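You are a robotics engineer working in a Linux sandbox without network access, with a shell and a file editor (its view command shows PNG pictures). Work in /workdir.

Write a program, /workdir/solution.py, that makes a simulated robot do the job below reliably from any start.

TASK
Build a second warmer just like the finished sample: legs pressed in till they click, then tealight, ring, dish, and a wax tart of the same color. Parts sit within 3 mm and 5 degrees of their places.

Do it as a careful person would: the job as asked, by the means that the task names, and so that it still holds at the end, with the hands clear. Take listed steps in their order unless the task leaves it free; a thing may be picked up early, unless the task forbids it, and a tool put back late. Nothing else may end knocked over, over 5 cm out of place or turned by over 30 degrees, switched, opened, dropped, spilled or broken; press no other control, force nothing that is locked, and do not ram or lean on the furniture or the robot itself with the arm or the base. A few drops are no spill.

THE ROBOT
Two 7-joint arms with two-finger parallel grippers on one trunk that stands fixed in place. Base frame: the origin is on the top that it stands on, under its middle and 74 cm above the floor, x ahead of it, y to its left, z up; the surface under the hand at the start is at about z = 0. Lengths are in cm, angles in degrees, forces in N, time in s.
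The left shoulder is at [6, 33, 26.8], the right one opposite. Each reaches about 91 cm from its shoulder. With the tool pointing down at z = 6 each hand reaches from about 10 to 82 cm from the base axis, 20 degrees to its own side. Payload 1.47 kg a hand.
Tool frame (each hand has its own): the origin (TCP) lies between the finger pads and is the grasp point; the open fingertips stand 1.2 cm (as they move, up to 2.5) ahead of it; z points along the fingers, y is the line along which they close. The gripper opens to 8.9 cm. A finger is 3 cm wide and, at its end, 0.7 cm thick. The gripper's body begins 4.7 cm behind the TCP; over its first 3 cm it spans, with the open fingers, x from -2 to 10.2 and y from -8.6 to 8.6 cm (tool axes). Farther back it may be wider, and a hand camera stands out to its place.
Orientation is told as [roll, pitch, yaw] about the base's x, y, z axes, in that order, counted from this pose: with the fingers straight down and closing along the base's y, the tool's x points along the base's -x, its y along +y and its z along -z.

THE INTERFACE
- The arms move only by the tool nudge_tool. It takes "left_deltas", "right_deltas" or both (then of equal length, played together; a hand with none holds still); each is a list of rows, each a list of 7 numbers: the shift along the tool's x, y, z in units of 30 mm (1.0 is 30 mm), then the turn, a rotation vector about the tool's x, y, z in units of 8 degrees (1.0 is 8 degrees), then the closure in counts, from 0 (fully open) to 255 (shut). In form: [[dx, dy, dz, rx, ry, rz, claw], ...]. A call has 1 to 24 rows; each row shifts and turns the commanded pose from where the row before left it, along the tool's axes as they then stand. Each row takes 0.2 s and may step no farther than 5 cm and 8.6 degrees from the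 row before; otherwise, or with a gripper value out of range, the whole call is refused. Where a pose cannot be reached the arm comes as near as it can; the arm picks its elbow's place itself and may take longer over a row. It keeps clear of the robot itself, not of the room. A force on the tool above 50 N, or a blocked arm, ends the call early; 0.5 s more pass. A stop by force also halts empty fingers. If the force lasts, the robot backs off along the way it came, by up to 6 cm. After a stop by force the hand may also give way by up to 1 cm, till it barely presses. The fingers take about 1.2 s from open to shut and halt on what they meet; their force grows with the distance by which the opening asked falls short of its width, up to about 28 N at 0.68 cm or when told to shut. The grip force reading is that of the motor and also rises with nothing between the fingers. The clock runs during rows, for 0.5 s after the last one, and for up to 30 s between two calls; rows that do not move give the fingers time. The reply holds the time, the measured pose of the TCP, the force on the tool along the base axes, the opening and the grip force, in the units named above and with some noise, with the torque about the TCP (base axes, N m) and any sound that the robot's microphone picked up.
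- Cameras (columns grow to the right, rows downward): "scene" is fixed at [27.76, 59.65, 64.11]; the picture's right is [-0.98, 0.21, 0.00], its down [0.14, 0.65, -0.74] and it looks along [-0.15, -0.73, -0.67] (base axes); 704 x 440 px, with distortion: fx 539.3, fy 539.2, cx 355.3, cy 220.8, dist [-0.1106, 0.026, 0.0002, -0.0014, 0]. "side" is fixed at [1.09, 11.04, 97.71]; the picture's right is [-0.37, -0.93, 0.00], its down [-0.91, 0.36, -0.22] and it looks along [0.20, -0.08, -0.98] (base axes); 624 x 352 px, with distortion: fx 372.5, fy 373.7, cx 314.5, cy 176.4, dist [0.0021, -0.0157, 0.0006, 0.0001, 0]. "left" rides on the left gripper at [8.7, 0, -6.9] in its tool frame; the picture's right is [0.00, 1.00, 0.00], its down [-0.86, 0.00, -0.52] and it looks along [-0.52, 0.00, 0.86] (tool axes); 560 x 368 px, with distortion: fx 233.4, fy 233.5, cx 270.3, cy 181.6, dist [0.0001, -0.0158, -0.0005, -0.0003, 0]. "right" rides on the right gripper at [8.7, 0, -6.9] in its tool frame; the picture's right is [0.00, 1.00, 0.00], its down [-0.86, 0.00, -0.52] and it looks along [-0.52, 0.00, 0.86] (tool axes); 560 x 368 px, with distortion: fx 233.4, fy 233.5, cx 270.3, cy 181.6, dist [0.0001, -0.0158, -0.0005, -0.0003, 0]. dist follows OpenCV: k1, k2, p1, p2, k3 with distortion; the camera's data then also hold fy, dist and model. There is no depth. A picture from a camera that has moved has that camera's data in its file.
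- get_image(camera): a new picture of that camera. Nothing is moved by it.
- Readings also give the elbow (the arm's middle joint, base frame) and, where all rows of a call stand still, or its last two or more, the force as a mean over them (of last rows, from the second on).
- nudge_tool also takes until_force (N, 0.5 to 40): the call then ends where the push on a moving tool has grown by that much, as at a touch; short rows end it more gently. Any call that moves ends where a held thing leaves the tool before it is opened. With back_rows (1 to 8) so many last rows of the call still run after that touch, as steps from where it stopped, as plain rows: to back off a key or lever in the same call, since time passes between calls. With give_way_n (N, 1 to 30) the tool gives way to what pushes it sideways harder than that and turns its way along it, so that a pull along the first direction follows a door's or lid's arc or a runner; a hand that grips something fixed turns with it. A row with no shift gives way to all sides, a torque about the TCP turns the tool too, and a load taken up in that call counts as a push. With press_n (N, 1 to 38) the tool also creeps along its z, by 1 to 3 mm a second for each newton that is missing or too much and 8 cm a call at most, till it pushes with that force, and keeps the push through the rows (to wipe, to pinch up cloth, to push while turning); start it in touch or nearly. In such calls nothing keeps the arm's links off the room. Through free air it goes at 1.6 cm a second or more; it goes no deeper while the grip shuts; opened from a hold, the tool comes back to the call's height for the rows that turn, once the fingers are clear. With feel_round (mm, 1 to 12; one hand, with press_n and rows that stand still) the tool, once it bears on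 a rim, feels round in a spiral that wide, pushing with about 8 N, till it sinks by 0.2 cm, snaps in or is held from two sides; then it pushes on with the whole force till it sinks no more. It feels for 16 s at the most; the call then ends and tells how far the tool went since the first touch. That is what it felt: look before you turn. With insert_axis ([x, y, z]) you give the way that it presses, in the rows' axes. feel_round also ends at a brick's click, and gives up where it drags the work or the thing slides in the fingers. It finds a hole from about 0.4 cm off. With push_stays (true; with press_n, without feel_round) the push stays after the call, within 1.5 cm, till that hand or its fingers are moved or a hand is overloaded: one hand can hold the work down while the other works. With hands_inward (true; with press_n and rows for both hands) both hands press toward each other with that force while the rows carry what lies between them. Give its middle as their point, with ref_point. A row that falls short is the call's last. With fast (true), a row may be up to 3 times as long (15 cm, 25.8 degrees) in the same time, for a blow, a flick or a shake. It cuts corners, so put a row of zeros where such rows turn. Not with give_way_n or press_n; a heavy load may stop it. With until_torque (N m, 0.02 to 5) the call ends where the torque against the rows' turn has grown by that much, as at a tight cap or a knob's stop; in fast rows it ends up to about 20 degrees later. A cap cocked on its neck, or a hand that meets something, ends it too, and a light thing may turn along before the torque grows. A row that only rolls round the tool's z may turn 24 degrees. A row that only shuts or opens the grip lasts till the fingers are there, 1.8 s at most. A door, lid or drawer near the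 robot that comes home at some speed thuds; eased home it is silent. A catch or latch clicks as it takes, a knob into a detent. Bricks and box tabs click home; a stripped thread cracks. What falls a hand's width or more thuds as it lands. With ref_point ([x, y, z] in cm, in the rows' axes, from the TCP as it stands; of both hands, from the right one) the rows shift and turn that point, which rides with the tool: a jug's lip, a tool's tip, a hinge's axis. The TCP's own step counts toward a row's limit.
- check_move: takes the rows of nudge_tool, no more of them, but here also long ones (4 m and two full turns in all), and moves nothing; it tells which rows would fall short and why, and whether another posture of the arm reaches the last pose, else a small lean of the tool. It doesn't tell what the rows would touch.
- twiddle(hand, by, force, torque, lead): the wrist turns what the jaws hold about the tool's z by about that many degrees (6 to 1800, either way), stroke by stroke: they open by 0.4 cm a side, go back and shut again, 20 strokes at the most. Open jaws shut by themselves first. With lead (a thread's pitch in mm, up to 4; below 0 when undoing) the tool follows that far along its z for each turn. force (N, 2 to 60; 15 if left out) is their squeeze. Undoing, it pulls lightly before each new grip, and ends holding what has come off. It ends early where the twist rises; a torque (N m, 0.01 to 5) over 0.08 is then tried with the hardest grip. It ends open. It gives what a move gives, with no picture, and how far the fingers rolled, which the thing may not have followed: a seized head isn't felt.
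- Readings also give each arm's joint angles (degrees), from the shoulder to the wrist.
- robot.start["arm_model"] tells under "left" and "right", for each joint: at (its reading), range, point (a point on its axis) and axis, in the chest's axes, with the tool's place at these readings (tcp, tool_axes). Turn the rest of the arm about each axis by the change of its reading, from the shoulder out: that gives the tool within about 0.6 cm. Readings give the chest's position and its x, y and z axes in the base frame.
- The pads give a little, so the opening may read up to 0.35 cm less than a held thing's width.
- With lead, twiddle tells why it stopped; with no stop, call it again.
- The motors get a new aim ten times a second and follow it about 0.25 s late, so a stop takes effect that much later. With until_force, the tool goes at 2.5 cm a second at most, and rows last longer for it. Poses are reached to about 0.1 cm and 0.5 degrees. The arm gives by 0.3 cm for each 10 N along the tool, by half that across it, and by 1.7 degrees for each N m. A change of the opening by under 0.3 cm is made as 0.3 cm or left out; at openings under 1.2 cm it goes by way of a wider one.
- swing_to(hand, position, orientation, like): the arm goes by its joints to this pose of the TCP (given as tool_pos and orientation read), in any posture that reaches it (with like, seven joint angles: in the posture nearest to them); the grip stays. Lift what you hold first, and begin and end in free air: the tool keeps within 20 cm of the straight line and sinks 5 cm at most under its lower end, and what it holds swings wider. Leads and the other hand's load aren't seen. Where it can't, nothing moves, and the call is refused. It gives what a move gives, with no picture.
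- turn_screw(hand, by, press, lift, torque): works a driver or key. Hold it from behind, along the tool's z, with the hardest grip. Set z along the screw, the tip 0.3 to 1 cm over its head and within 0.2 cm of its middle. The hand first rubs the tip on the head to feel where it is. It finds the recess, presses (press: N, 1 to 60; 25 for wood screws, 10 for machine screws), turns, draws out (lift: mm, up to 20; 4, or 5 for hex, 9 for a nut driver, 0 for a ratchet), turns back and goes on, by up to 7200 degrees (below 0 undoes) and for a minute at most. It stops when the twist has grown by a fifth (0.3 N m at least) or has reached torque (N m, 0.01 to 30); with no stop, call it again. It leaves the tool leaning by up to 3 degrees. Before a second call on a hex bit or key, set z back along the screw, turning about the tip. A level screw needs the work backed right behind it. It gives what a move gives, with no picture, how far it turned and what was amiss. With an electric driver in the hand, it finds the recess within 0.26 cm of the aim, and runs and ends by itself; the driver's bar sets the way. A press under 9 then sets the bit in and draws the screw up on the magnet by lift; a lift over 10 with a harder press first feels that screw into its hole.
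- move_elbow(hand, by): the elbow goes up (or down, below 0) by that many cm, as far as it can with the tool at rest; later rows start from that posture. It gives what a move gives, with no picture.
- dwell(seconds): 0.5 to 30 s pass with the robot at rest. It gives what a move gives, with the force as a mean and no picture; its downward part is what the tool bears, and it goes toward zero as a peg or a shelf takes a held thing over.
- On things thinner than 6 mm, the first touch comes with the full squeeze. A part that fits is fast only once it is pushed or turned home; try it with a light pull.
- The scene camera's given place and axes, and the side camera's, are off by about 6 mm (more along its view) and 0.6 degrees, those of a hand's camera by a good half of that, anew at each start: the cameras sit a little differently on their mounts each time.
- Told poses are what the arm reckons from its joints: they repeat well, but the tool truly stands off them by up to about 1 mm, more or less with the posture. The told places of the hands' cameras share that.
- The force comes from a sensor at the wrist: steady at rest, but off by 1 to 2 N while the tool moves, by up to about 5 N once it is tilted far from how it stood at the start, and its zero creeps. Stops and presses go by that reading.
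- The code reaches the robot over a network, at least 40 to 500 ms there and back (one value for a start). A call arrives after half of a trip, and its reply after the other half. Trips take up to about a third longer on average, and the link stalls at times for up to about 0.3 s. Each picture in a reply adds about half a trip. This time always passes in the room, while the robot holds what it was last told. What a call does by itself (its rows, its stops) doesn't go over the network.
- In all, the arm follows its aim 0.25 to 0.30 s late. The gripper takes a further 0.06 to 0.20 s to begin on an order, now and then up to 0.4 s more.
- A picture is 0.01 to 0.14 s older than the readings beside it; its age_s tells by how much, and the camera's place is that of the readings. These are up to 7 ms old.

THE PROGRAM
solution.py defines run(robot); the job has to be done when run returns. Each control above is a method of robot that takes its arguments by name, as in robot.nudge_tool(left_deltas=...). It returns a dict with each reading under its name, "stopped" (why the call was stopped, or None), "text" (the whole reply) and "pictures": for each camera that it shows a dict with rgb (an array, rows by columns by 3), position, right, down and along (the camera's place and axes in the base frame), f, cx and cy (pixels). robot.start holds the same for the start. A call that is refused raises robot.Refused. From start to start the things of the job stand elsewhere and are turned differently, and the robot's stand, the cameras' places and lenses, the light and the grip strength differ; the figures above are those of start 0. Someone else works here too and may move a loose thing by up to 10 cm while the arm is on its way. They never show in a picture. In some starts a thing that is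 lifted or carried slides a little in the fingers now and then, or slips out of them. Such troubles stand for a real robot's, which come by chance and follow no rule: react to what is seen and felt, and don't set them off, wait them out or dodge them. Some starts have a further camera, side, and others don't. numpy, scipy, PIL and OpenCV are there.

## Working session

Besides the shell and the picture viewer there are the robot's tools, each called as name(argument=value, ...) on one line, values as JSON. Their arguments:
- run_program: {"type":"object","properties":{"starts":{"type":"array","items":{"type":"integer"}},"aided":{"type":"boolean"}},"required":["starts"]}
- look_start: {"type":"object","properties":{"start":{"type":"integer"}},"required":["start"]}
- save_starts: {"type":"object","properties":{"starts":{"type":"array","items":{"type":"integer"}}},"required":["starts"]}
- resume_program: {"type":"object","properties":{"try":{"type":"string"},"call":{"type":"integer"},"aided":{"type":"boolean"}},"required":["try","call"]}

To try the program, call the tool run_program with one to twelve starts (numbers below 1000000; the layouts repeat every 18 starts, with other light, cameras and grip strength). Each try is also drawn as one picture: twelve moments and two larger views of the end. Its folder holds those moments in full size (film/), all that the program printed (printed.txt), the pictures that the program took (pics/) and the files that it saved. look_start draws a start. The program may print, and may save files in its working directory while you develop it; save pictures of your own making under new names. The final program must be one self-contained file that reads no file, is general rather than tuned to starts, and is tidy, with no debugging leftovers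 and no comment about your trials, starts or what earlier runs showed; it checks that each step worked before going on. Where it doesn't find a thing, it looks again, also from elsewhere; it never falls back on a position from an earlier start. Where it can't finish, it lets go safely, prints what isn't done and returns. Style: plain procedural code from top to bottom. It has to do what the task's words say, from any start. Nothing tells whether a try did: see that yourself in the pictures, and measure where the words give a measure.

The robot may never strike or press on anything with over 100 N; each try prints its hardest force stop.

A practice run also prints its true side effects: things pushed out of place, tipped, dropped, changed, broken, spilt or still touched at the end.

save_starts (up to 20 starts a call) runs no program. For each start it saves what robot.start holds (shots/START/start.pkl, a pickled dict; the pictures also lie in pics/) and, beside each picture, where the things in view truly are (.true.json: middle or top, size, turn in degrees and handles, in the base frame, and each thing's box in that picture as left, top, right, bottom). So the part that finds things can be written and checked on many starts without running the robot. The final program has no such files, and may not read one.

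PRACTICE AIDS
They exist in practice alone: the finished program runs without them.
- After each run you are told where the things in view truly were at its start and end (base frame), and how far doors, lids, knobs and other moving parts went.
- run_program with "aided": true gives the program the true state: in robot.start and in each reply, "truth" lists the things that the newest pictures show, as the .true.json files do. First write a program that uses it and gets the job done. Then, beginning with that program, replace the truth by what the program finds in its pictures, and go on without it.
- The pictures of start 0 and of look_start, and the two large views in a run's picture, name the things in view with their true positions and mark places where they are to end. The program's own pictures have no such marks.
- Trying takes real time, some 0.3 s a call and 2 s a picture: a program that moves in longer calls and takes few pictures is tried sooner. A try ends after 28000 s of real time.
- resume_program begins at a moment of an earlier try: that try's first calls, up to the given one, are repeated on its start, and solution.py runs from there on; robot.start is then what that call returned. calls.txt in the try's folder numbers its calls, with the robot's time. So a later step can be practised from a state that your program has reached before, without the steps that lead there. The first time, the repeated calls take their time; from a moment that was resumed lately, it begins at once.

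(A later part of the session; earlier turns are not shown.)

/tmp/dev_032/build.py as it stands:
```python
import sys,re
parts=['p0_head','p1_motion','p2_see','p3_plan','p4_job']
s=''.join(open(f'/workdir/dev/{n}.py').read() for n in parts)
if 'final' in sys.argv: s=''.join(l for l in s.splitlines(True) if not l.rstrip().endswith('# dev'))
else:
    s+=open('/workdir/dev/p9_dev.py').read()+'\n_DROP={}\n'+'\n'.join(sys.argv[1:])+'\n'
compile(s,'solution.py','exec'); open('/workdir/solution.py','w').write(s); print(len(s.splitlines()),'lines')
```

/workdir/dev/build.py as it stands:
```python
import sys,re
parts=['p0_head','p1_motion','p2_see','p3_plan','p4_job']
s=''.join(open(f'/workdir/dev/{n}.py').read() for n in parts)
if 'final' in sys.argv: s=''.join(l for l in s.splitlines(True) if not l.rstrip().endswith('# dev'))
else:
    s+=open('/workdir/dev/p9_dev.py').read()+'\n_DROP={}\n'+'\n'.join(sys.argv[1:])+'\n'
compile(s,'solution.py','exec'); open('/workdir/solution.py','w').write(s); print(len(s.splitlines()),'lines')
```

run_program(starts=[180,181,182,183,184,185,186,187,188,189,190,191])

```text
start 180: the program ran to its end; ended at 537 s after 483 calls; force stops 0; side effects: none; picture: runs/054_start180/film.png
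truly, at the start (base frame, cm): warmer base middle [24.7, -0.1, 1.2], turned -92.0 degrees; tall tealight middle [10.3, 1.0, 1.1], turned -114.0 degrees; warmer ring middle [31.0, -15.9, 0.4], turned 140.0 degrees; warmer dish middle [19.8, -37.2, 1.3], turned -32.0 degrees; pink wax tart middle [18.0, 19.6, 0.9], turned -168.0 degrees; brass leg middle [42.2, 18.3, 5.9], turned -115.0 degrees; brass leg middle [40.2, 13.8, 5.9], turned -115.0 degrees; brass leg middle [38.1, 9.3, 5.9], turned -115.0 degrees; sample warmer middle [40.0, -2.0, 7.7], turned -90.0 degrees; leaflet middle [50.3, -39.0, 13.3], turned 88.0 degrees; green wax tart middle [29.0, -27.0, 0.9], turned -90.0 degrees; leg block middle [40.2, 13.8, 1.0], turned -115.0 degrees; carousel turntable middle [68.0, -12.0, 10.3], turned 90.0 degrees; ring rest middle [21.5, -17.0, 0.5], turned -90.0 degrees
truly, at the end (base frame, cm): warmer base middle [24.7, -0.1, 1.2], turned -92.0 degrees; tall tealight middle [24.6, -0.1, 2.7], turned 17.0 degrees; warmer ring middle [24.7, 0.0, 10.0], turned 28.0 degrees; warmer dish middle [24.6, 0.0, 10.1], turned -110.0 degrees; pink wax tart middle [24.7, 0.0, 10.2], turned -130.0 degrees; brass leg middle [22.8, -3.1, 6.3], turned -146.0 degrees; brass leg middle [28.3, -0.2, 6.3], turned 6.0 degrees; brass leg middle [23.0, 3.1, 6.3], turned -146.0 degrees
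Setback: the fingers did not get round the tart.
Setback: the tart slipped out of the fingers.
The warmer is built.

start 181: the program ran to its end; ended at 476 s after 412 calls; force stops 0; side effects: none; picture: runs/054_start181/film.png
truly, at the start (base frame, cm): warmer base middle [18.3, 2.1, 1.2], turned -124.0 degrees; tall tealight middle [32.1, 29.4, 1.1], turned -25.0 degrees; warmer ring middle [18.7, -15.7, 1.4], turned 92.0 degrees; warmer dish middle [21.6, -31.1, 1.3], turned -26.0 degrees; pink wax tart middle [11.8, 22.4, 0.9], turned 76.0 degrees; brass leg middle [40.3, 18.3, 5.9], turned -115.0 degrees; brass leg middle [38.2, 13.8, 5.9], turned -115.0 degrees; brass leg middle [36.0, 9.3, 5.9], turned -115.0 degrees; sample warmer middle [45.0, -2.0, 7.7], turned -90.0 degrees; leg block middle [38.2, 13.8, 1.0], turned -115.0 degrees; ring rest middle [21.3, -16.6, 0.5], turned -90.0 degrees; green wax tart middle [34.0, -27.0, 0.9], turned -90.0 degrees; carousel turntable middle [73.0, -12.0, 10.3], turned 90.0 degrees
truly, at the end (base frame, cm): warmer base middle [18.3, 2.1, 1.2], turned -124.0 degrees; tall tealight middle [18.3, 2.0, 2.7], turned -44.0 degrees; warmer ring middle [18.3, 2.1, 10.0], turned 116.0 degrees; warmer dish middle [18.3, 2.1, 10.1], turned 44.0 degrees; pink wax tart middle [18.4, 2.1, 10.2], turned 94.0 degrees; brass leg middle [15.1, 0.5, 6.3], turned -98.0 degrees; brass leg middle [21.3, 0.1, 6.3], turned -24.0 degrees; brass leg middle [18.5, 5.7, 6.3], turned -90.0 degrees
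Setback: the tart slipped out of the fingers.
The warmer is built.

start 182: the program ran to its end; ended at 482 s after 357 calls; force stops 0; side effects: none; picture: runs/054_start182/film.png
truly, at the start (base frame, cm): warmer base middle [16.4, 3.3, 1.2], turned -58.0 degrees; tall tealight middle [22.6, 36.2, 1.1], turned 14.0 degrees; warmer ring middle [37.1, -13.1, 0.4], turned -82.0 degrees; warmer dish middle [8.4, -15.3, 1.3], turned 156.0 degrees; pink wax tart middle [29.3, 20.9, 0.9], turned -52.0 degrees; brass leg middle [40.9, 23.6, 5.9], turned -87.0 degrees; brass leg middle [41.1, 18.6, 5.9], turned -87.0 degrees; brass leg middle [41.4, 13.6, 5.9], turned -87.0 degrees; sample warmer middle [45.0, 3.0, 7.7], turned -90.0 degrees; ring rest middle [26.5, -12.0, 0.5], turned -90.0 degrees; leg block middle [41.1, 18.6, 1.0], turned -87.0 degrees; green wax tart middle [34.0, -22.0, 0.9], turned -90.0 degrees; leaflet middle [55.6, -35.0, 13.3], turned 90.0 degrees; carousel turntable middle [73.0, -7.0, 10.3], turned 90.0 degrees
truly, at the end (base frame, cm): warmer base middle [16.4, 3.3, 1.2], turned -57.0 degrees; tall tealight middle [16.3, 3.4, 2.7], turned 1.0 degrees; warmer ring middle [16.3, 3.3, 10.0], turned -57.0 degrees; warmer dish middle [16.3, 3.3, 10.1], turned 113.0 degrees; pink wax tart middle [16.3, 3.3, 10.2], turned -32.0 degrees; brass leg middle [16.5, -0.3, 6.3], turned -99.0 degrees; brass leg middle [19.4, 5.3, 6.3], turned -99.0 degrees; brass leg middle [13.2, 5.0, 6.3], turned -130.0 degrees
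The warmer is built.

start 183: the program ran to its end; ended at 498 s after 435 calls; force stops 0; side effects: none; picture: runs/054_start183/film.png
truly, at the start (base frame, cm): warmer base middle [27.5, -9.9, 1.2], turned -90.0 degrees; tall tealight middle [12.2, -13.5, 1.1], turned 13.0 degrees; warmer ring middle [35.2, -26.4, 1.4], turned -135.0 degrees; warmer dish middle [6.5, -22.6, 1.3], turned -130.0 degrees; pink wax tart middle [20.5, 1.0, 0.9], turned -171.0 degrees; brass leg middle [37.5, 15.5, 5.9], turned -98.0 degrees; brass leg middle [36.8, 10.6, 5.9], turned -98.0 degrees; brass leg middle [36.1, 5.6, 5.9], turned -98.0 degrees; leaflet middle [55.6, -50.0, 13.3], turned 90.0 degrees; green wax tart middle [34.0, -37.0, 0.9], turned -90.0 degrees; leg block middle [36.8, 10.6, 1.0], turned -98.0 degrees; sample warmer middle [45.0, -12.0, 7.7], turned -90.0 degrees; ring rest middle [30.6, -26.0, 0.5], turned -108.0 degrees; carousel turntable middle [73.0, -22.0, 10.3], turned 90.0 degrees; carousel base middle [81.0, -50.0, 0.9], turned 90.0 degrees
truly, at the end (base frame, cm): warmer base middle [27.5, -10.0, 1.2], turned -89.0 degrees; tall tealight middle [27.5, -9.9, 2.7], turned 60.0 degrees; warmer ring middle [27.5, -10.0, 10.0], turned -89.0 degrees; warmer dish middle [27.5, -9.9, 10.1], turned -143.0 degrees; pink wax tart middle [27.6, -9.9, 10.2], turned 129.0 degrees; brass leg middle [25.7, -6.9, 6.3], turned -39.0 degrees; brass leg middle [25.8, -13.1, 6.3], turned -126.0 degrees; brass leg middle [31.1, -9.9, 6.3], turned -96.0 degrees
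Setback: the fingers did not close on the dish.
The warmer is built.

start 184: the program ran to its end; ended at 547 s after 350 calls; force stops 0; side effects: none; picture: runs/054_start184/film.png
truly, at the start (base frame, cm): warmer base middle [45.2, -37.7, 1.2], turned -5.0 degrees; tall tealight middle [22.0, -43.9, 1.1], turned -139.0 degrees; warmer ring middle [41.5, -55.6, 0.4], turned 140.0 degrees; warmer dish middle [53.6, -70.3, 1.3], turned 140.0 degrees; pink wax tart middle [39.1, -6.9, 0.9], turned 101.0 degrees; brass leg middle [24.3, -20.1, 5.9], turned -41.0 degrees; brass leg middle [28.1, -23.3, 5.9], turned -41.0 degrees; brass leg middle [31.9, -26.6, 5.9], turned -41.0 degrees; sample warmer middle [58.0, -22.6, 7.7], turned -45.0 degrees; ring rest middle [55.5, -46.3, 0.5], turned -45.0 degrees; leg block middle [28.1, -23.3, 1.0], turned -41.0 degrees; green wax tart middle [67.9, -48.1, 0.9], turned -45.0 degrees; teal party t-shirt middle [55.4, 24.3, 0.2], its own corners (two of the hem, then the upper outer ends) [[60.0, 52.5, 0.2], [83.6, 28.9, 0.2], [65.1, -1.7, 0.3], [29.4, 34.0, 0.3]], the middle of its top edge [41.1, 10.0, 0.2], 100% lying open; carousel turntable middle [84.9, -9.9, 10.3], turned 135.0 degrees
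truly, at the end (base frame, cm): warmer base middle [45.2, -37.7, 1.2], turned -6.0 degrees; tall tealight middle [45.2, -37.7, 2.7], turned -131.0 degrees; warmer ring middle [45.1, -37.7, 10.0], turned 114.0 degrees; warmer dish middle [45.1, -37.6, 10.1], turned 175.0 degrees; pink wax tart middle [45.1, -37.6, 10.2], turned 80.0 degrees; brass leg middle [45.5, -34.1, 6.3], turned -17.0 degrees; brass leg middle [41.9, -39.1, 6.3], turned -31.0 degrees; brass leg middle [48.1, -39.8, 6.3], turned -48.0 degrees
Setback: the fingers did not get round the dish.
The warmer is built.

start 185: the program ran to its end; ended at 511 s after 345 calls; force stops 0; side effects: none; picture: runs/054_start185/film.png
truly, at the start (base frame, cm): warmer base middle [34.3, -32.7, 1.2], turned -53.0 degrees; tall tealight middle [15.3, -0.1, 1.1], turned 92.0 degrees; warmer ring middle [54.3, -61.9, 0.4], turned 153.0 degrees; warmer dish middle [41.7, -49.6, 1.3], turned 112.0 degrees; pink wax tart middle [17.8, -26.1, 0.9], turned 37.0 degrees; brass leg middle [22.9, -4.8, 5.9], turned -36.0 degrees; brass leg middle [26.9, -7.8, 5.9], turned -36.0 degrees; brass leg middle [31.0, -10.7, 5.9], turned -36.0 degrees; sample warmer middle [50.9, -15.6, 7.7], turned -45.0 degrees; leg block middle [26.9, -7.8, 1.0], turned -36.0 degrees; ring rest middle [48.4, -39.3, 0.5], turned -45.0 degrees; green wax tart middle [60.8, -41.0, 0.9], turned -45.0 degrees
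truly, at the end (base frame, cm): warmer base middle [34.3, -32.7, 1.2], turned -53.0 degrees; tall tealight middle [34.4, -32.7, 2.7], turned 52.0 degrees; warmer ring middle [34.3, -32.7, 10.0], turned -173.0 degrees; warmer dish middle [34.4, -32.7, 10.1], turned 178.0 degrees; pink wax tart middle [34.4, -32.8, 10.2], turned 62.0 degrees; brass leg middle [31.0, -31.3, 6.3], turned -120.0 degrees; brass leg middle [34.7, -36.3, 6.3], turned -15.0 degrees; brass leg middle [37.2, -30.6, 6.3], turned -43.0 degrees
The warmer is built.

start 186: the program ran to its end; ended at 431 s after 326 calls; force stops 0; side effects: none; picture: runs/054_start186/film.png
truly, at the start (base frame, cm): warmer base middle [16.9, -6.2, 1.2], turned 153.0 degrees; tall tealight middle [12.7, 17.7, 1.1], turned 4.0 degrees; warmer ring middle [27.9, -23.1, 1.4], turned 174.0 degrees; warmer dish middle [31.5, -46.9, 1.3], turned 176.0 degrees; pink wax tart middle [19.8, 20.6, 0.9], turned 132.0 degrees; brass leg middle [31.5, 14.1, 5.9], turned -59.0 degrees; brass leg middle [34.0, 9.8, 5.9], turned -59.0 degrees; brass leg middle [36.6, 5.5, 5.9], turned -59.0 degrees; leg block middle [34.0, 9.8, 1.0], turned -59.0 degrees; sample warmer middle [45.0, -7.0, 7.7], turned -90.0 degrees; ring rest middle [23.3, -24.2, 0.5], turned -86.0 degrees; green wax tart middle [34.0, -32.0, 0.9], turned -90.0 degrees; leaflet middle [55.6, -45.0, 13.3], turned 90.0 degrees
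truly, at the end (base frame, cm): warmer base middle [16.9, -6.2, 1.2], turned 153.0 degrees; tall tealight middle [16.9, -6.2, 2.7], turned 131.0 degrees; warmer ring middle [16.8, -6.2, 10.0], turned -87.0 degrees; warmer dish middle [16.9, -6.1, 10.1], turned -14.0 degrees; pink wax tart middle [16.9, -6.2, 10.2], turned 170.0 degrees; brass leg middle [14.9, -3.2, 6.3], turned 4.0 degrees; brass leg middle [20.5, -6.0, 6.3], turned -108.0 degrees; brass leg middle [15.2, -9.4, 6.3], turned -41.0 degrees
The warmer is built.

start 187: the program ran to its end; ended at 492 s after 345 calls; force stops 0; side effects: none; picture: runs/054_start187/film.png
truly, at the start (base frame, cm): warmer base middle [30.2, -13.8, 1.2], turned -88.0 degrees; tall tealight middle [9.3, 9.0, 1.1], turned -33.0 degrees; warmer ring middle [35.5, -32.8, 1.4], turned 84.0 degrees; warmer dish middle [25.9, -47.6, 1.3], turned -96.0 degrees; pink wax tart middle [41.3, -6.2, 0.9], turned -91.0 degrees; brass leg middle [31.1, 10.6, 5.9], turned -94.0 degrees; brass leg middle [30.8, 5.6, 5.9], turned -94.0 degrees; brass leg middle [30.4, 0.6, 5.9], turned -94.0 degrees; sample warmer middle [45.0, -17.0, 7.7], turned -90.0 degrees; leg block middle [30.8, 5.6, 1.0], turned -94.0 degrees; green wax tart middle [34.0, -42.0, 0.9], turned -90.0 degrees; ring rest middle [31.6, -31.0, 0.5], turned -106.0 degrees; leaflet middle [55.6, -55.0, 13.3], turned 90.0 degrees; teal party t-shirt middle [76.4, 18.0, 0.2], its own corners (two of the hem, then the upper outer ends) [[99.5, 34.7, 0.2], [99.5, 1.4, 0.2], [64.9, -7.2, 0.3], [64.9, 43.2, 0.3]], the middle of its top edge [56.1, 18.0, 0.2], 100% lying open; carousel turntable middle [73.0, -27.0, 10.3], turned 90.0 degrees
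truly, at the end (base frame, cm): warmer base middle [30.2, -13.7, 1.2], turned -89.0 degrees; tall tealight middle [30.2, -13.7, 2.7], turned 163.0 degrees; warmer ring middle [30.2, -13.7, 10.0], turned 151.0 degrees; warmer dish middle [30.2, -13.6, 10.1], turned -70.0 degrees; pink wax tart middle [30.2, -13.6, 10.2], turned -149.0 degrees; brass leg middle [28.4, -16.9, 6.3], turned -94.0 degrees; brass leg middle [28.3, -10.6, 6.3], turned -122.0 degrees; brass leg middle [33.8, -13.7, 6.3], turned 12.0 degrees
The warmer is built.

start 188: the program ran to its end; ended at 477 s after 400 calls; force stops 0; side effects: none; picture: runs/054_start188/film.png
truly, at the start (base frame, cm): warmer base middle [16.5, -3.7, 1.2], turned -40.0 degrees; tall tealight middle [13.8, 11.5, 1.1], turned -139.0 degrees; warmer ring middle [27.1, -21.0, 1.4], turned 50.0 degrees; warmer dish middle [10.5, -19.3, 1.3], turned 126.0 degrees; pink wax tart middle [31.4, 26.8, 0.9], turned -143.0 degrees; brass leg middle [44.5, 15.8, 5.9], turned -102.0 degrees; brass leg middle [43.4, 10.9, 5.9], turned -102.0 degrees; brass leg middle [42.4, 6.0, 5.9], turned -102.0 degrees; sample warmer middle [45.0, -7.0, 7.7], turned -90.0 degrees; ring rest middle [26.5, -22.0, 0.5], turned -90.0 degrees; leg block middle [43.4, 10.9, 1.0], turned -102.0 degrees; green wax tart middle [34.0, -32.0, 0.9], turned -90.0 degrees; carousel turntable middle [73.0, -17.0, 10.3], turned 90.0 degrees; leaflet middle [55.6, -45.0, 13.3], turned 90.0 degrees; teal party t-shirt middle [76.4, 28.0, 0.2], its own corners (two of the hem, then the upper outer ends) [[99.5, 44.7, 0.2], [99.5, 11.4, 0.2], [64.9, 2.8, 0.3], [64.9, 53.2, 0.3]], the middle of its top edge [56.1, 28.0,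 0.2], 100% lying open
truly, at the end (base frame, cm): warmer base middle [16.5, -3.6, 1.2], turned -39.0 degrees; tall tealight middle [16.5, -3.6, 2.7], turned -163.0 degrees; warmer ring middle [16.5, -3.6, 10.0], turned 81.0 degrees; warmer dish middle [16.5, -3.5, 10.1], turned -170.0 degrees; pink wax tart middle [16.5, -3.6, 10.2], turned 154.0 degrees; brass leg middle [12.9, -3.0, 6.3], turned -172.0 degrees; brass leg middle [18.7, -0.9, 6.3], turned -97.0 degrees; brass leg middle [17.7, -7.0, 6.3], turned -102.0 degrees
Setback: the fingers did not close on the tart.
The warmer is built.

start 189: the program ran to its end; ended at 704 s after 490 calls; force stops 0; side effects: none; picture: runs/054_start189/film.png
truly, at the start (base frame, cm): warmer base middle [19.1, 4.6, 1.2], turned -39.0 degrees; tall tealight middle [46.2, 10.4, 1.1], turned 165.0 degrees; warmer ring middle [19.3, -13.5, 1.0], turned 46.0 degrees; warmer dish middle [17.4, -29.9, 1.3], turned -34.0 degrees; pink wax tart middle [24.1, 16.6, 0.9], turned -165.0 degrees; brass leg middle [34.7, 20.4, 5.9], turned -96.0 degrees; brass leg middle [34.1, 15.5, 5.9], turned -96.0 degrees; brass leg middle [33.6, 10.5, 5.9], turned -96.0 degrees; sample warmer middle [45.0, -2.0, 7.7], turned -90.0 degrees; leg block middle [34.1, 15.5, 1.0], turned -96.0 degrees; ring rest middle [26.5, -17.0, 0.5], turned -90.0 degrees; carousel turntable middle [73.0, -12.0, 10.3], turned 90.0 degrees; green wax tart middle [34.0, -27.0, 0.9], turned -90.0 degrees; leaflet middle [55.6, -40.0, 13.3], turned 90.0 degrees
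truly, at the end (base frame, cm): warmer base middle [19.1, 4.6, 1.2], turned -39.0 degrees; tall tealight middle [19.0, 4.6, 2.7], turned 142.0 degrees; warmer ring middle [19.2, 4.6, 10.0], turned -99.0 degrees; warmer dish middle [19.2, 4.6, 10.1], turned -166.0 degrees; pink wax tart middle [19.2, 4.6, 10.2], turned 156.0 degrees; brass leg middle [21.4, 7.4, 6.3], turned -104.0 degrees; brass leg middle [15.6, 5.2, 6.3], turned -165.0 degrees; brass leg middle [20.4, 1.2, 6.3], turned -104.0 degrees
Setback: the ring did not go into its seat.
Setback: the ring slipped out of the fingers.
Setback: the ring did not sit right.
The warmer is built.

start 190: the program ran to its end; ended at 524 s after 379 calls; force stops 0; side effects: none; picture: runs/054_start190/film.png
truly, at the start (base frame, cm): warmer base middle [22.7, -28.5, 1.2], turned 145.0 degrees; tall tealight middle [25.1, 7.9, 1.1], turned 4.0 degrees; warmer ring middle [14.9, -14.9, 0.4], turned 88.0 degrees; warmer dish middle [9.9, 9.1, 1.3], turned -162.0 degrees; pink wax tart middle [18.9, 18.7, 0.9], turned -1.0 degrees; brass leg middle [37.6, 31.1, 5.9], turned -101.0 degrees; brass leg middle [36.6, 26.2, 5.9], turned -101.0 degrees; brass leg middle [35.6, 21.3, 5.9], turned -101.0 degrees; sample warmer middle [45.0, 3.0, 7.7], turned -90.0 degrees; leaflet middle [55.6, -35.0, 13.3], turned 90.0 degrees; green wax tart middle [34.0, -22.0, 0.9], turned -90.0 degrees; leg block middle [36.6, 26.2, 1.0], turned -101.0 degrees; ring rest middle [26.5, -12.0, 0.5], turned -90.0 degrees
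truly, at the end (base frame, cm): warmer base middle [22.7, -28.6, 1.2], turned 144.0 degrees; tall tealight middle [22.8, -28.6, 2.7], turned -76.0 degrees; warmer ring middle [22.8, -28.6, 10.0], turned 24.0 degrees; warmer dish middle [22.8, -28.7, 10.1], turned 41.0 degrees; pink wax tart middle [22.8, -28.6, 10.2], turned -35.0 degrees; brass leg middle [20.6, -31.5, 6.3], turned 131.0 degrees; brass leg middle [21.3, -25.3, 6.3], turned 122.0 degrees; brass leg middle [26.3, -29.0, 6.3], turned -167.0 degrees
The warmer is built.

start 191: the program ran to its end; ended at 1780 s after 1213 calls; force stops 0; side effects: none; picture: runs/054_start191/film.png
truly, at the start (base frame, cm): warmer base middle [24.2, -8.1, 1.2], turned 5.0 degrees; tall tealight middle [24.8, 5.4, 1.1], turned -36.0 degrees; warmer ring middle [38.1, -26.7, 0.4], turned 52.0 degrees; warmer dish middle [23.6, -46.9, 1.3], turned 127.0 degrees; pink wax tart middle [52.5, 12.6, 0.9], turned -79.0 degrees; brass leg middle [33.1, 16.3, 5.9], turned -79.0 degrees; brass leg middle [34.0, 11.4, 5.9], turned -79.0 degrees; brass leg middle [35.0, 6.5, 5.9], turned -79.0 degrees; leg block middle [34.0, 11.4, 1.0], turned -79.0 degrees; sample warmer middle [45.0, -12.0, 7.7], turned -90.0 degrees; green wax tart middle [34.0, -37.0, 0.9], turned -90.0 degrees; ring rest middle [26.5, -27.0, 0.5], turned -90.0 degrees; leaflet middle [55.6, -50.0, 13.3], turned 90.0 degrees; teal party t-shirt middle [76.4, 23.0, 0.2], its own corners (two of the hem, then the upper outer ends) [[99.5, 39.7, 0.2], [99.5, 6.4, 0.2], [64.9, -2.2, 0.3], [64.9, 48.2, 0.3]], the middle of its top edge [56.1, 23.0, 0.2], 100% lying open; carousel turntable middle [73.0, -22.0, 10.3], turned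 90.0 degrees
truly, at the end (base frame, cm): warmer base middle [24.2, -8.2, 1.2], turned 5.0 degrees; tall tealight middle [24.3, -8.2, 2.7], turned -9.0 degrees; warmer ring middle [25.5, -7.8, 10.8], turned 28.0 degrees; warmer dish middle [23.6, -46.9, 1.3], turned 127.0 degrees; pink wax tart middle [52.5, 12.6, 0.9], turned -79.0 degrees; brass leg middle [23.9, -4.6, 6.3], turned -44.0 degrees; brass leg middle [21.3, -10.3, 6.3], turned -134.0 degrees; brass leg middle [27.5, -9.7, 6.3], turned -119.0 degrees
Setback: the ring slipped out of the fingers.
Setback: the ring did not sit right.
Setback: the ring was not found.
Setback: the ring was not found.
Setback: the ring was not found.
Setback: the ring was not found.
Setback: the ring was not found.
Setback: the ring was not found.
Not done: ring, dish, tart, centering the tart.
```

View /workdir/runs/054_start191/film.png

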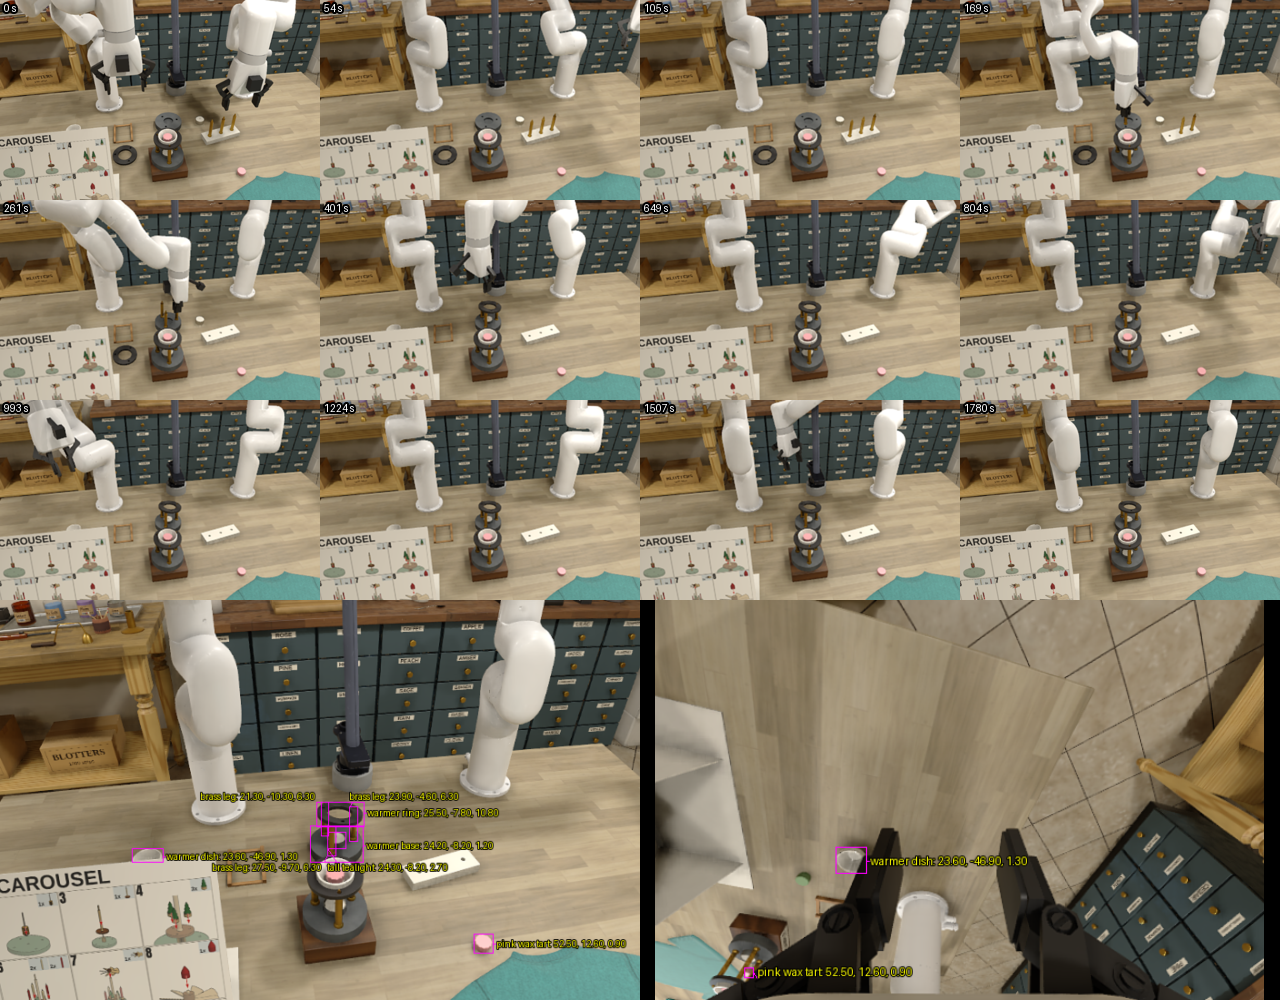

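```bash
cd /workdir; ls runs/054_start191; ls runs/054_start191/pics | head -80 | tr '\n' ' '; cat runs/054_start191/printed.txt; sed -n 1,5p runs/054_start191/calls.txt; cat dev/p9_dev.py; cat dev/x_resume.py; cat dev/lab.py
```

```text
calls.txt
film
film.png
pics
printed.txt
solution.py
000_left.json 000_left.png 000_right.json 000_right.png 000_scene.json 000_scene.png 000_side.json 000_side.png 013_right.json 013_right.png 019_right.json 019_right.png 023_right.json 023_right.png 028_right.json 028_right.png 039_left.json 039_left.png 044_left.json 044_left.png 048_left.json 048_left.png 053_left.json 053_left.png 059_left.json 059_left.png 065_left.json 065_left.png 071_left.json 071_left.png 077_left.json 077_left.png 083_left.json 083_left.png 094_right.json 094_right.png 099_right.json 099_right.png 1003_left.json 1003_left.png 1007_left.json 1007_left.png 1011_left.json 1011_left.png 1015_left.json 1015_left.png 1023_right.json 1023_right.png 1027_right.json 1027_right.png 1032_right.json 1032_right.png 1035_right.json 1035_right.png 1040_right.json 1040_right.png 1045_right.json 1045_right.png 1049_right.json 1049_right.png 104_right.json 104_right.png 1053_right.json 1053_right.png 1057_right.json 1057_right.png 1066_left.json 1066_left.png 1070_left.json 1070_left.png 1074_left.json 1074_left.png 1078_left.json 1078_left.png 1082_left.json 1082_left.png 1086_left.json 1086_left.png 1090_left.json 1090_left.png Setback: the ring slipped out of the fingers.
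Setback: the ring did not sit right.
Setback: the ring was not found.
Setback: the ring was not found.
Setback: the ring was not found.
Setback: the ring was not found.
Setback: the ring was not found.
Setback: the ring was not found.
Not done: ring, dish, tart, centering the tart.
1 0.9 s nudge_tool
2 2.3 s nudge_tool
3 2.5 s check_move
4 8.2 s nudge_tool
5 11.3 s nudge_tool


import pickle, time, traceback
_shots=[]; _truth=[None]
_NAME={'base':'warmer base','ring':'warmer ring','dish':'warmer dish','tealight':'tall tealight','tart':'pink wax tart','leg':'brass leg','lying':'brass leg'}
def note(*a,truth=None):
    def f(x):
        if isinstance(x,(float,np.floating)): return f'{x:.2f}'
        if isinstance(x,np.ndarray): return '['+' '.join(f'{v:.2f}' for v in x.ravel())+']'
        return str(x)
    extra=''
    if truth and _truth[0]:
        ref=[x for x in a if isinstance(x,np.ndarray) and x.shape==(3,)][-1]
        ts=[t for t in _truth[0] if t['name']==_NAME[truth]]
        if ts:
            t=min(ts,key=lambda t:gap(t['centre'],ref)); foot=np.array(t['centre'])-[0,0,t['size'][2]/2*(truth!='lying')]
            extra=f" | err {f(ref-foot)} tilt {t['tilt']} yaw {(t['yaw']+90)%120:.0f}"
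    with open('log.txt','a') as o: print(f"{now.reading['t']:.0f} #{len(_shots)-1}",*map(f,a),extra,file=o)
def take_picture(hand):
    r=now.robot.get_image(camera=hand); d=dict(r['pictures'][hand]); d['rgb']=np.array(d['rgb'])
    d.update(hand=hand,tool=measured(hand),opening=opening(hand),truth=r.get('truth'),mount=now.mount[hand].copy(),t=now.reading['t'],base=now.base,filled=list(now.filled),placed=list(now.placed),load=now.load and (now.load.kind,now.load.pose),wax=getattr(now,'wax',None))
    _shots.append(d); _truth[0]=r.get('truth')
    return develop(hand,d,d['tool'],d['opening'])
_run=run; _print=print
def print(*a,**k):
    if 'file' not in k: note('PRINT',*a)
    _print(*a,**k)
def run(robot):
    try: _run(robot)
    finally:
        with open('data.pkl','wb') as o: pickle.dump(_shots,o)
        note('cpu',time.process_time())
_play=play; _calls=[0]
def play(hand,rows,**o):
    r=_play(hand,rows,**o)
    with open('moves.txt','a') as f: _print(f"{r['t']:.1f}",hand,len(rows),o,r[hand+'_tool_pos'],r[hand+'_orientation'],'F',r[hand+'_ft_force'],'w',r[hand+'_gripper_width'],'q56',*[round(v) for v in r[hand+'_joint angles'][4:6]],'el',round(r[hand+'_elbow'][2]),r.get('heard') or '',r['stopped'] or '',file=f)
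    return r
def vnote(*a):
    with open('moves.txt','a') as f: _print(f"{now.reading['t']:.1f}",*[np.round(x,1) if isinstance(x,(float,np.ndarray)) else x for x in a],file=f)

_play2=play; _rng=[None]
def play(hand,rows,**o):
    load=now.load
    if _DROP and load and load.hand==hand and not o and any(rows[0][:6]):
        if _rng[0] is None: _rng[0]=np.random.default_rng(int(abs(now.sample[0]*1000+now.base[0][1]*1e5)))
        if not hasattr(load,'drop_at'):
            p,n,lo,hi=_DROP.get(load.kind,(0,0,1,2))
            load.drop_at=int(_rng[0].integers(lo,hi)) if _rng[0].random()<p and sum(k==load.kind for k,_ in now.drops)<n else 10**9
        if load.drop_at<len(rows) or (load.drop_at<1000 and getattr(load,'lined',0)):
            k=min(load.drop_at,len(rows)-1,20); claw=int(np.interp(opening(hand)+0.9,[0,0.8,1.89,5.41,7.21,8.87],[255,230,200,100,50,0]))
            _play2(hand,rows[:k]+[r[:6]+[claw] for r in rows[k:k+3]]); r=_play2(hand,[[0]*6+[claw]]*2+[[0]*6+[255]]*8)
            note('FORCED DROP',load.kind,measured(hand)[0]); r['stopped']='forced drop'; _after(load.kind,hand); return r
        load.drop_at-=len(rows)
    return _play2(hand,rows,**o)
_line_up=line_up
def line_up(*a):
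    now.load.lined=1
    return _line_up(*a)

def _after(kind,hand):
    if not _truth[0]: return
    now.robot.dwell(seconds=2.5); seen={}
    for cam in ('scene',hand):
        for t in now.robot.get_image(camera=cam).get('truth') or []:
            if t['name'].endswith(kind if kind!='tart' else 'wax tart') and (kind!='leg' or t['tilt']>3): seen[str(t['centre'])]=t
    note('DROP ended',*[f"{t['name'][:6]} {np.round(np.array(t['centre'])-now.base[0]*[1,1,0],1)} tilt {t['tilt']};" for t in seen.values()])
def _restore(run,i,**more):
    D=pickle.load(open(f'/workdir/runs/{run}/data.pkl','rb'))
    for d in D[:i+1]: now.mount[d['hand']]=d['mount']
    d=D[i]; now.base=d['base']; now.filled=list(d['filled']); now.placed=list(d['placed']); now.wax=d['wax']; now.calibrated=set(HANDS)
    now.sample=np.array([99.,99,0]); now.standing=[]; now.bulk=np.full((300,520),20.); vars(now).update(more)
def get_ready():
    if not now.base: _RESTORE()
    survey(); find_work()
    for kind,p in now.drops: expect(kind,p)
_il=install_leg; _in=install
def install_leg(n):
    if len(now.filled)<n or not now.clicked and n>_DONE[0]: _il(n)
_DONE=[0]
_gr=get_ready
def get_ready():
    _gr(); _DONE[0]=len(now.filled)
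def install(kind):
    if kind not in now.placed and not globals().get('_LEGS_ONLY'): _in(kind)
_ct=center_tart
def center_tart():
    if not globals().get('_LEGS_ONLY'): _ct()
import sys,os; sys.path.insert(0,'/workdir/dev')
from ds import *
exec(compile(''.join(open(f'/workdir/dev/{n}.py').read() for n in ('p0_head','p1_motion','p2_see','p3_plan','p4_job') if os.path.exists(f'/workdir/dev/{n}.py')),'sol','exec'))
np.set_printoptions(precision=2,suppress=True,linewidth=170)
NAME={'base':'warmer base','ring':'warmer ring','dish':'warmer dish','tealight':'tall tealight','tart':'pink wax tart','sample':'sample warmer'}
def reset():
    now.mount={}; now.failures=[]; now.load=None; now.searched=[]; now.misses=[]; now.parking=list(PARKING); now.drops=[]; now.spares=[]
    for h in HANDS: now.mount[h]=np.zeros(6)
    now.wax=np.array([-0.03,0.38])
def dv(d):
    p=develop(d['hand'],d,d['tool'],d['opening']); p.rgb=d['rgb']; p.raw=d; return p
def tpose(t):
    return np.array([*t['centre'][:2],t['centre'][2]-t['size'][2]/2]),turn('z',t['yaw']+90)
def overlay(p,edges,pose,n=400,pad=1.3):
    runs=visible_marks(p,edges,pose)
    if not runs: return np.zeros((n,n,3),np.uint8)
    px=np.vstack([r.pixels for r in runs]); c=(px.min(0)+px.max(0))/2; r=(px.max(0)-px.min(0)).max()/2*pad+3; k=n/2/r
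    M=np.array([[1/k,0,c[0]-r],[0,1/k,c[1]-r]]); im=cv2.warpAffine(p.rgb[...,::-1].copy(),M,(n,n),flags=cv2.INTER_CUBIC|cv2.WARP_INVERSE_MAP)
    for run in runs:
        trace(run,np.zeros(2),2)
        for q,f,t in zip(run.pixels,run.found,run.trust):
            cv2.circle(im,tuple(np.round((q-c+r)*k*4).astype(int)),5,(0,255,0),-1,cv2.LINE_AA,2)
            if t>0.3: cv2.circle(im,tuple(np.round((f-c+r)*k*4).astype(int)),4,(0,0,255),-1,cv2.LINE_AA,2)
    return im
reset()
import pickle
def shots(run): return pickle.load(open(f'/workdir/runs/{run}/data.pkl','rb'))
def state(d):
    now.mount[d['hand']]=d['mount']; now.base=d['base']; now.filled=d['filled']; now.placed=d['placed']
    if d['wax'] is not None: now.wax=d['wax']
    return dv(d)
def grey(a): return cv2.cvtColor(np.uint8(np.clip(a,0,1)*255),cv2.COLOR_GRAY2BGR)
def note(*a,truth=None): pass
def world(run,i,first=0):
    "state of the program at picture i, with the survey that begins at picture `first`"
    D=shots(run); now.overview=[state(d) for d in D[first:first+8]]
    now.sample=spot('sample',now.overview)[0][1]; now.base=D[i]['base']; now.filled=D[first]['filled']
    now.standing=[p for s,p in spot('leg',now.overview) if s>0.3 and is_loose(p,'leg')]
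    now.bulk=map_bulky_things(now.overview,[now.sample,now.base[0]])
    for d in D[:i+1]: now.mount[d['hand']]=d['mount']
    p=state(D[i]); now.parked=set(HANDS)-{p.hand}; now.aim={p.hand:p.tool}; now.calibrated=set(HANDS); return p
```

```bash
cd /workdir; ls runs/054_start191/pics/*.png | sed 's/.*\///' | sort -n | awk -F_ '$1>200 && $1<360' | tr '\n' ' '; echo; awk '$1>=225 && $1<=310' runs/054_start191/calls.txt | tr '\n' ';'; cat dev/mont.py; cat runs/054_start191/pics/013_right.json
```

```text
210_right.png 225_right.png 232_right.png 243_right.png 256_right.png 260_right.png 266_right.png 275_right.png 296_right.png 300_right.png 304_right.png 314_left.png 319_left.png 327_left.png 332_left.png 337_left.png 349_right.png 353_right.png 357_right.png 
225 317.4 s get_image;226 318.1 s check_move;227 319.6 s nudge_tool;228 324.7 s nudge_tool;229 325.6 s nudge_tool;230 325.8 s get_image;231 328.8 s nudge_tool;232 330.3 s nudge_tool;233 332.2 s nudge_tool;234 333.8 s nudge_tool;235 335.1 s nudge_tool;236 335.4 s check_move;237 338.1 s nudge_tool;238 339.1 s nudge_tool;239 339.3 s get_image;240 340.5 s nudge_tool;241 341.9 s nudge_tool;242 343.4 s nudge_tool;243 345.2 s nudge_tool;244 346.5 s nudge_tool;245 347.6 s nudge_tool;246 349.5 s nudge_tool;247 350.8 s nudge_tool;248 351.8 s nudge_tool;249 352.9 s nudge_tool;250 354.4 s nudge_tool;251 355.6 s nudge_tool;252 358.3 s nudge_tool;253 359.8 s nudge_tool;254 361.4 s nudge_tool;255 362.1 s check_move;256 363.4 s nudge_tool;257 364.4 s nudge_tool;258 364.6 s get_image;259 365.6 s check_move;260 366.7 s nudge_tool;261 367.6 s nudge_tool;262 367.8 s get_image;263 368.7 s check_move;264 372.1 s nudge_tool;265 373.1 s nudge_tool;266 373.2 s get_image;267 374.3 s check_move;268 380.6 s nudge_tool;269 382.8 s nudge_tool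;270 384.5 s nudge_tool;271 386.2 s move_elbow;272 386.4 s check_move;273 391.7 s nudge_tool;274 392.7 s nudge_tool;275 392.9 s get_image;276 393.9 s check_move;277 394.1 s check_move;278 397.4 s nudge_tool;279 398.4 s nudge_tool;280 398.6 s get_image;281 399.7 s nudge_tool;282 401.3 s nudge_tool;283 402.0 s check_move;284 402.2 s check_move;285 403.5 s nudge_tool;286 404.5 s nudge_tool;287 404.7 s get_image;288 406.1 s check_move;289 406.3 s check_move;290 407.6 s nudge_tool;291 408.5 s nudge_tool;292 408.7 s get_image;293 410.1 s check_move;294 410.3 s check_move;295 411.7 s nudge_tool;296 412.6 s nudge_tool;297 412.8 s get_image;298 413.2 s check_move;299 413.5 s check_move;300 419.2 s nudge_tool;301 420.5 s nudge_tool;302 421.4 s nudge_tool;303 422.5 s move_elbow;304 422.7 s check_move;305 428.3 s nudge_tool;306 431.6 s nudge_tool;307 432.5 s nudge_tool;308 432.7 s get_image;309 433.1 s check_move;310 438.3 s nudge_tool;import cv2,numpy as np,sys
def mont(files,out,cols=2,scale=1.0):
    ims=[cv2.imread(f) if isinstance(f,str) else f for f in files]
    h=max(i.shape[0] for i in ims); w=max(i.shape[1] for i in ims)
    ims=[cv2.copyMakeBorder(i,0,h-i.shape[0],0,w-i.shape[1],cv2.BORDER_CONSTANT) for i in ims]
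    while len(ims)%cols: ims.append(ims[0]*0)
    m=np.vstack([np.hstack(ims[i:i+cols]) for i in range(0,len(ims),cols)])
    cv2.imwrite(out,cv2.resize(m,None,fx=scale,fy=scale,interpolation=cv2.INTER_CUBIC if scale>1 else cv2.INTER_AREA))
if __name__=='__main__': mont(sys.argv[4:],sys.argv[1],int(sys.argv[2]),float(sys.argv[3]))
{"position": [29.11, -7.91, 47.97], "right": [-0.0023, 1.0, -0.0008], "down": [0.9943, 0.0023, 0.1062], "along": [0.1062, -0.0006, -0.9944], "f": 233.4, "cx": 270.3, "cy": 181.6, "fy": 233.5, "dist": [0.0001, -0.0158, -0.0005, -0.0003, 0], "model": "radial", "age_s": 0.042}
```

```bash
cd /workdir; P=runs/054_start191/pics; python3 dev/mont.py /tmp/m1.png 3 0.9 $P/256_right.png $P/260_right.png $P/266_right.png $P/275_right.png $P/296_right.png $P/300_right.png $P/304_right.png $P/314_left.png $P/319_left.png; grep -n "get_image" runs/054_start191/calls.txt | awk '{print $1}' | cut -d: -f1 | head -50 | tr '\n' ' '; ls $P/*.png | sed 's/.*\///' | sort -n | head -54 | tr '\n' ' '
```

```text
11 15 19 23 32 36 40 44 48 53 58 63 68 77 81 85 89 93 99 108 128 134 143 161 169 179 193 199 209 221 225 230 239 258 262 266 275 280 287 292 297 308 312 316 320 329 333 337 341 346 000_left.png 000_right.png 000_scene.png 000_side.png 013_right.png 019_right.png 023_right.png 028_right.png 039_left.png 044_left.png 048_left.png 053_left.png 059_left.png 065_left.png 071_left.png 077_left.png 083_left.png 094_right.png 099_right.png 104_right.png 109_right.png 113_right.png 120_right.png 131_right.png 154_right.png 160_right.png 171_right.png 191_right.png 199_right.png 210_right.png 225_right.png 232_right.png 243_right.png 256_right.png 260_right.png 266_right.png 275_right.png 296_right.png 300_right.png 304_right.png 314_left.png 319_left.png 327_left.png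 332_left.png 337_left.png 349_right.png 353_right.png 357_right.png 362_right.png 371_left.png 376_left.png 380_left.png 384_left.png 389_left.png 
```

View /tmp/m1.png

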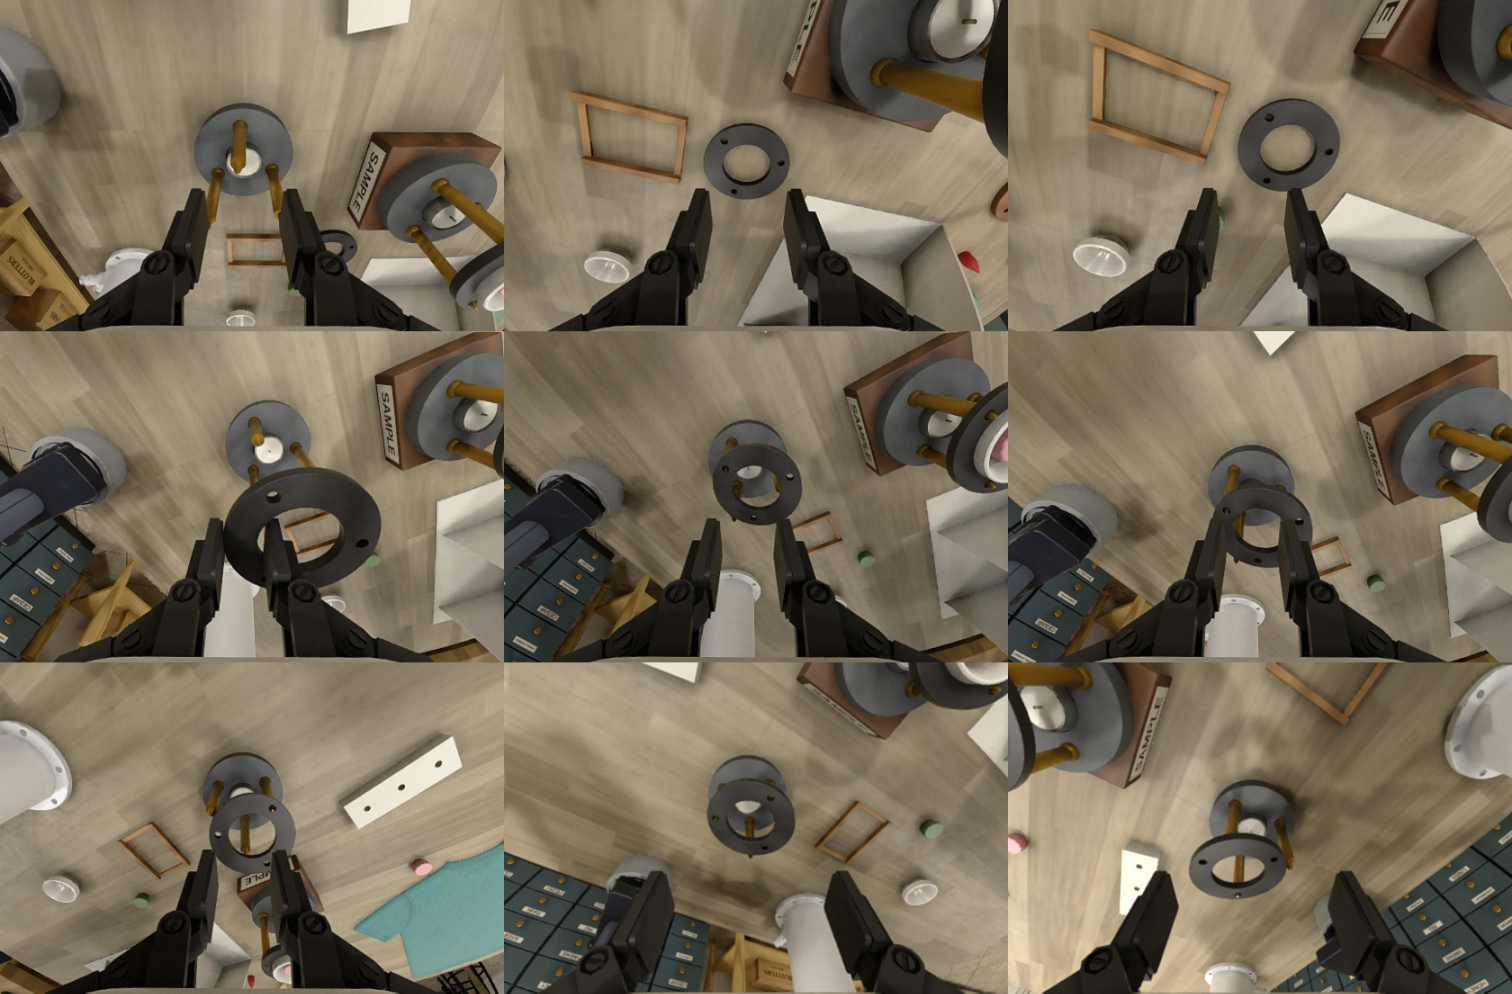

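```bash
cd /workdir; cp solution.py final_054.py; python3 dev/build.py; cat dev/x_drop.py; cat dev/ed.py; cat dev/ds.py
```

```text
1967 lines
def tidy_up(): pass
def install_leg(n): pass
def install(kind):
    if kind!='tart': return
    pose,pics=find_part('tart'); hand,held,tool,_=choose_grip('tart',pose,pics)
    pose=close_on('tart',hand,held,tool); axes=tool[1]; pos=pose[0]
    for rep in range(7):
      for depth,drop,wider in ((.95,1.35,.7),(.5,.9,.7),(.5,.55,.35),(.95,1.0,.35),(.5,.9,.35)):
        ax=turn('z',rep*7-20)@axes
        set_opening(hand,4.6)
        g=(pos*[1,1,0]+(1.7-depth+tip_length(2.95))*UP,ax)
        move(hand,[g]); set_opening(hand,0); w=opening(hand)
        move(hand,[raised(g,drop)],0.4)
        p=take_picture(hand); q0,a=fit(EDGES['tart'],[p],[(pos*[1,1,0]+drop*UP,np.eye(3))],(.5,.5,0,0,0,0))
        set_opening(hand,opening(hand)+wider); now.robot.dwell(seconds=0.5); w2=opening(hand)
        p=take_picture(hand); q1,b=fit(EDGES['tart'],[p],[(pos*[1,1,0],np.eye(3))],(.5,.5,0,0,0,0))
        note('EXP',depth,drop,wider,w,w2,q0,q1,((b[0]-a[0])*[1,1,0]@ax)[:2]); pos=b[0]
P0,P1,P2,P3,P4,P9=[f'/workdir/dev/{n}.py' for n in ('p0_head','p1_motion','p2_see','p3_plan','p4_job','p9_dev')]
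def sub(p,a,b,n=1):
    s=open(p).read(); assert a in s,(p,a); open(p,'w').write(s.replace(a,b) if n==0 else s.replace(a,b,n))
def redef(p,name,new):
    "replace one top-level function"
    import re
    s=open(p).read(); m=re.search(r'^def '+name+r'\(.*?(?=^\S|\Z)',s,re.S|re.M) 
    a=s.index('def '+name+'('); rest=s[a:]; m=re.search(r'\n\n\n(?=\S)',rest); b=a+m.start()+1 if m else len(s)
    open(p,'w').write(s[:a]+(new.strip('\n')+'\n' if new.strip() else '')+(s[b:] if new.strip() else s[b+2:]))
import sys,glob,pickle,numpy as np
sys.path.insert(0,'/workdir/dev')
from cam import *
def starts(): return sorted((int(f.split('start')[1].split('/')[0]),f) for f in glob.glob('/workdir/runs/01[12]_start*/data.pkl'))
def data(s): return load(dict(starts())[s])
def things(D,tags=None):
    T={}
    for d in D:
        if tags and d['tag'] not in tags: continue
        for t in d['truth']:
            if 'size' in t: T[t['name']+(str(t['centre']) if 'brass' in t['name'] else '')]=t
    return T
def crop(d,P,half,n=120):
    uv=proj(d,P); dist=np.dot(np.array(P)-d['position'],d['along']); r=half*d['f']/dist
    if dist<1 or not(0<uv[0]<560 and 0<uv[1]<368): return None
    M=np.array([[2*r/n,0,uv[0]-r],[0,2*r/n,uv[1]-r]])
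    return cv2.warpAffine(d['rgb'][...,::-1].copy(),M,(n,n),flags=cv2.INTER_CUBIC|cv2.WARP_INVERSE_MAP)
```

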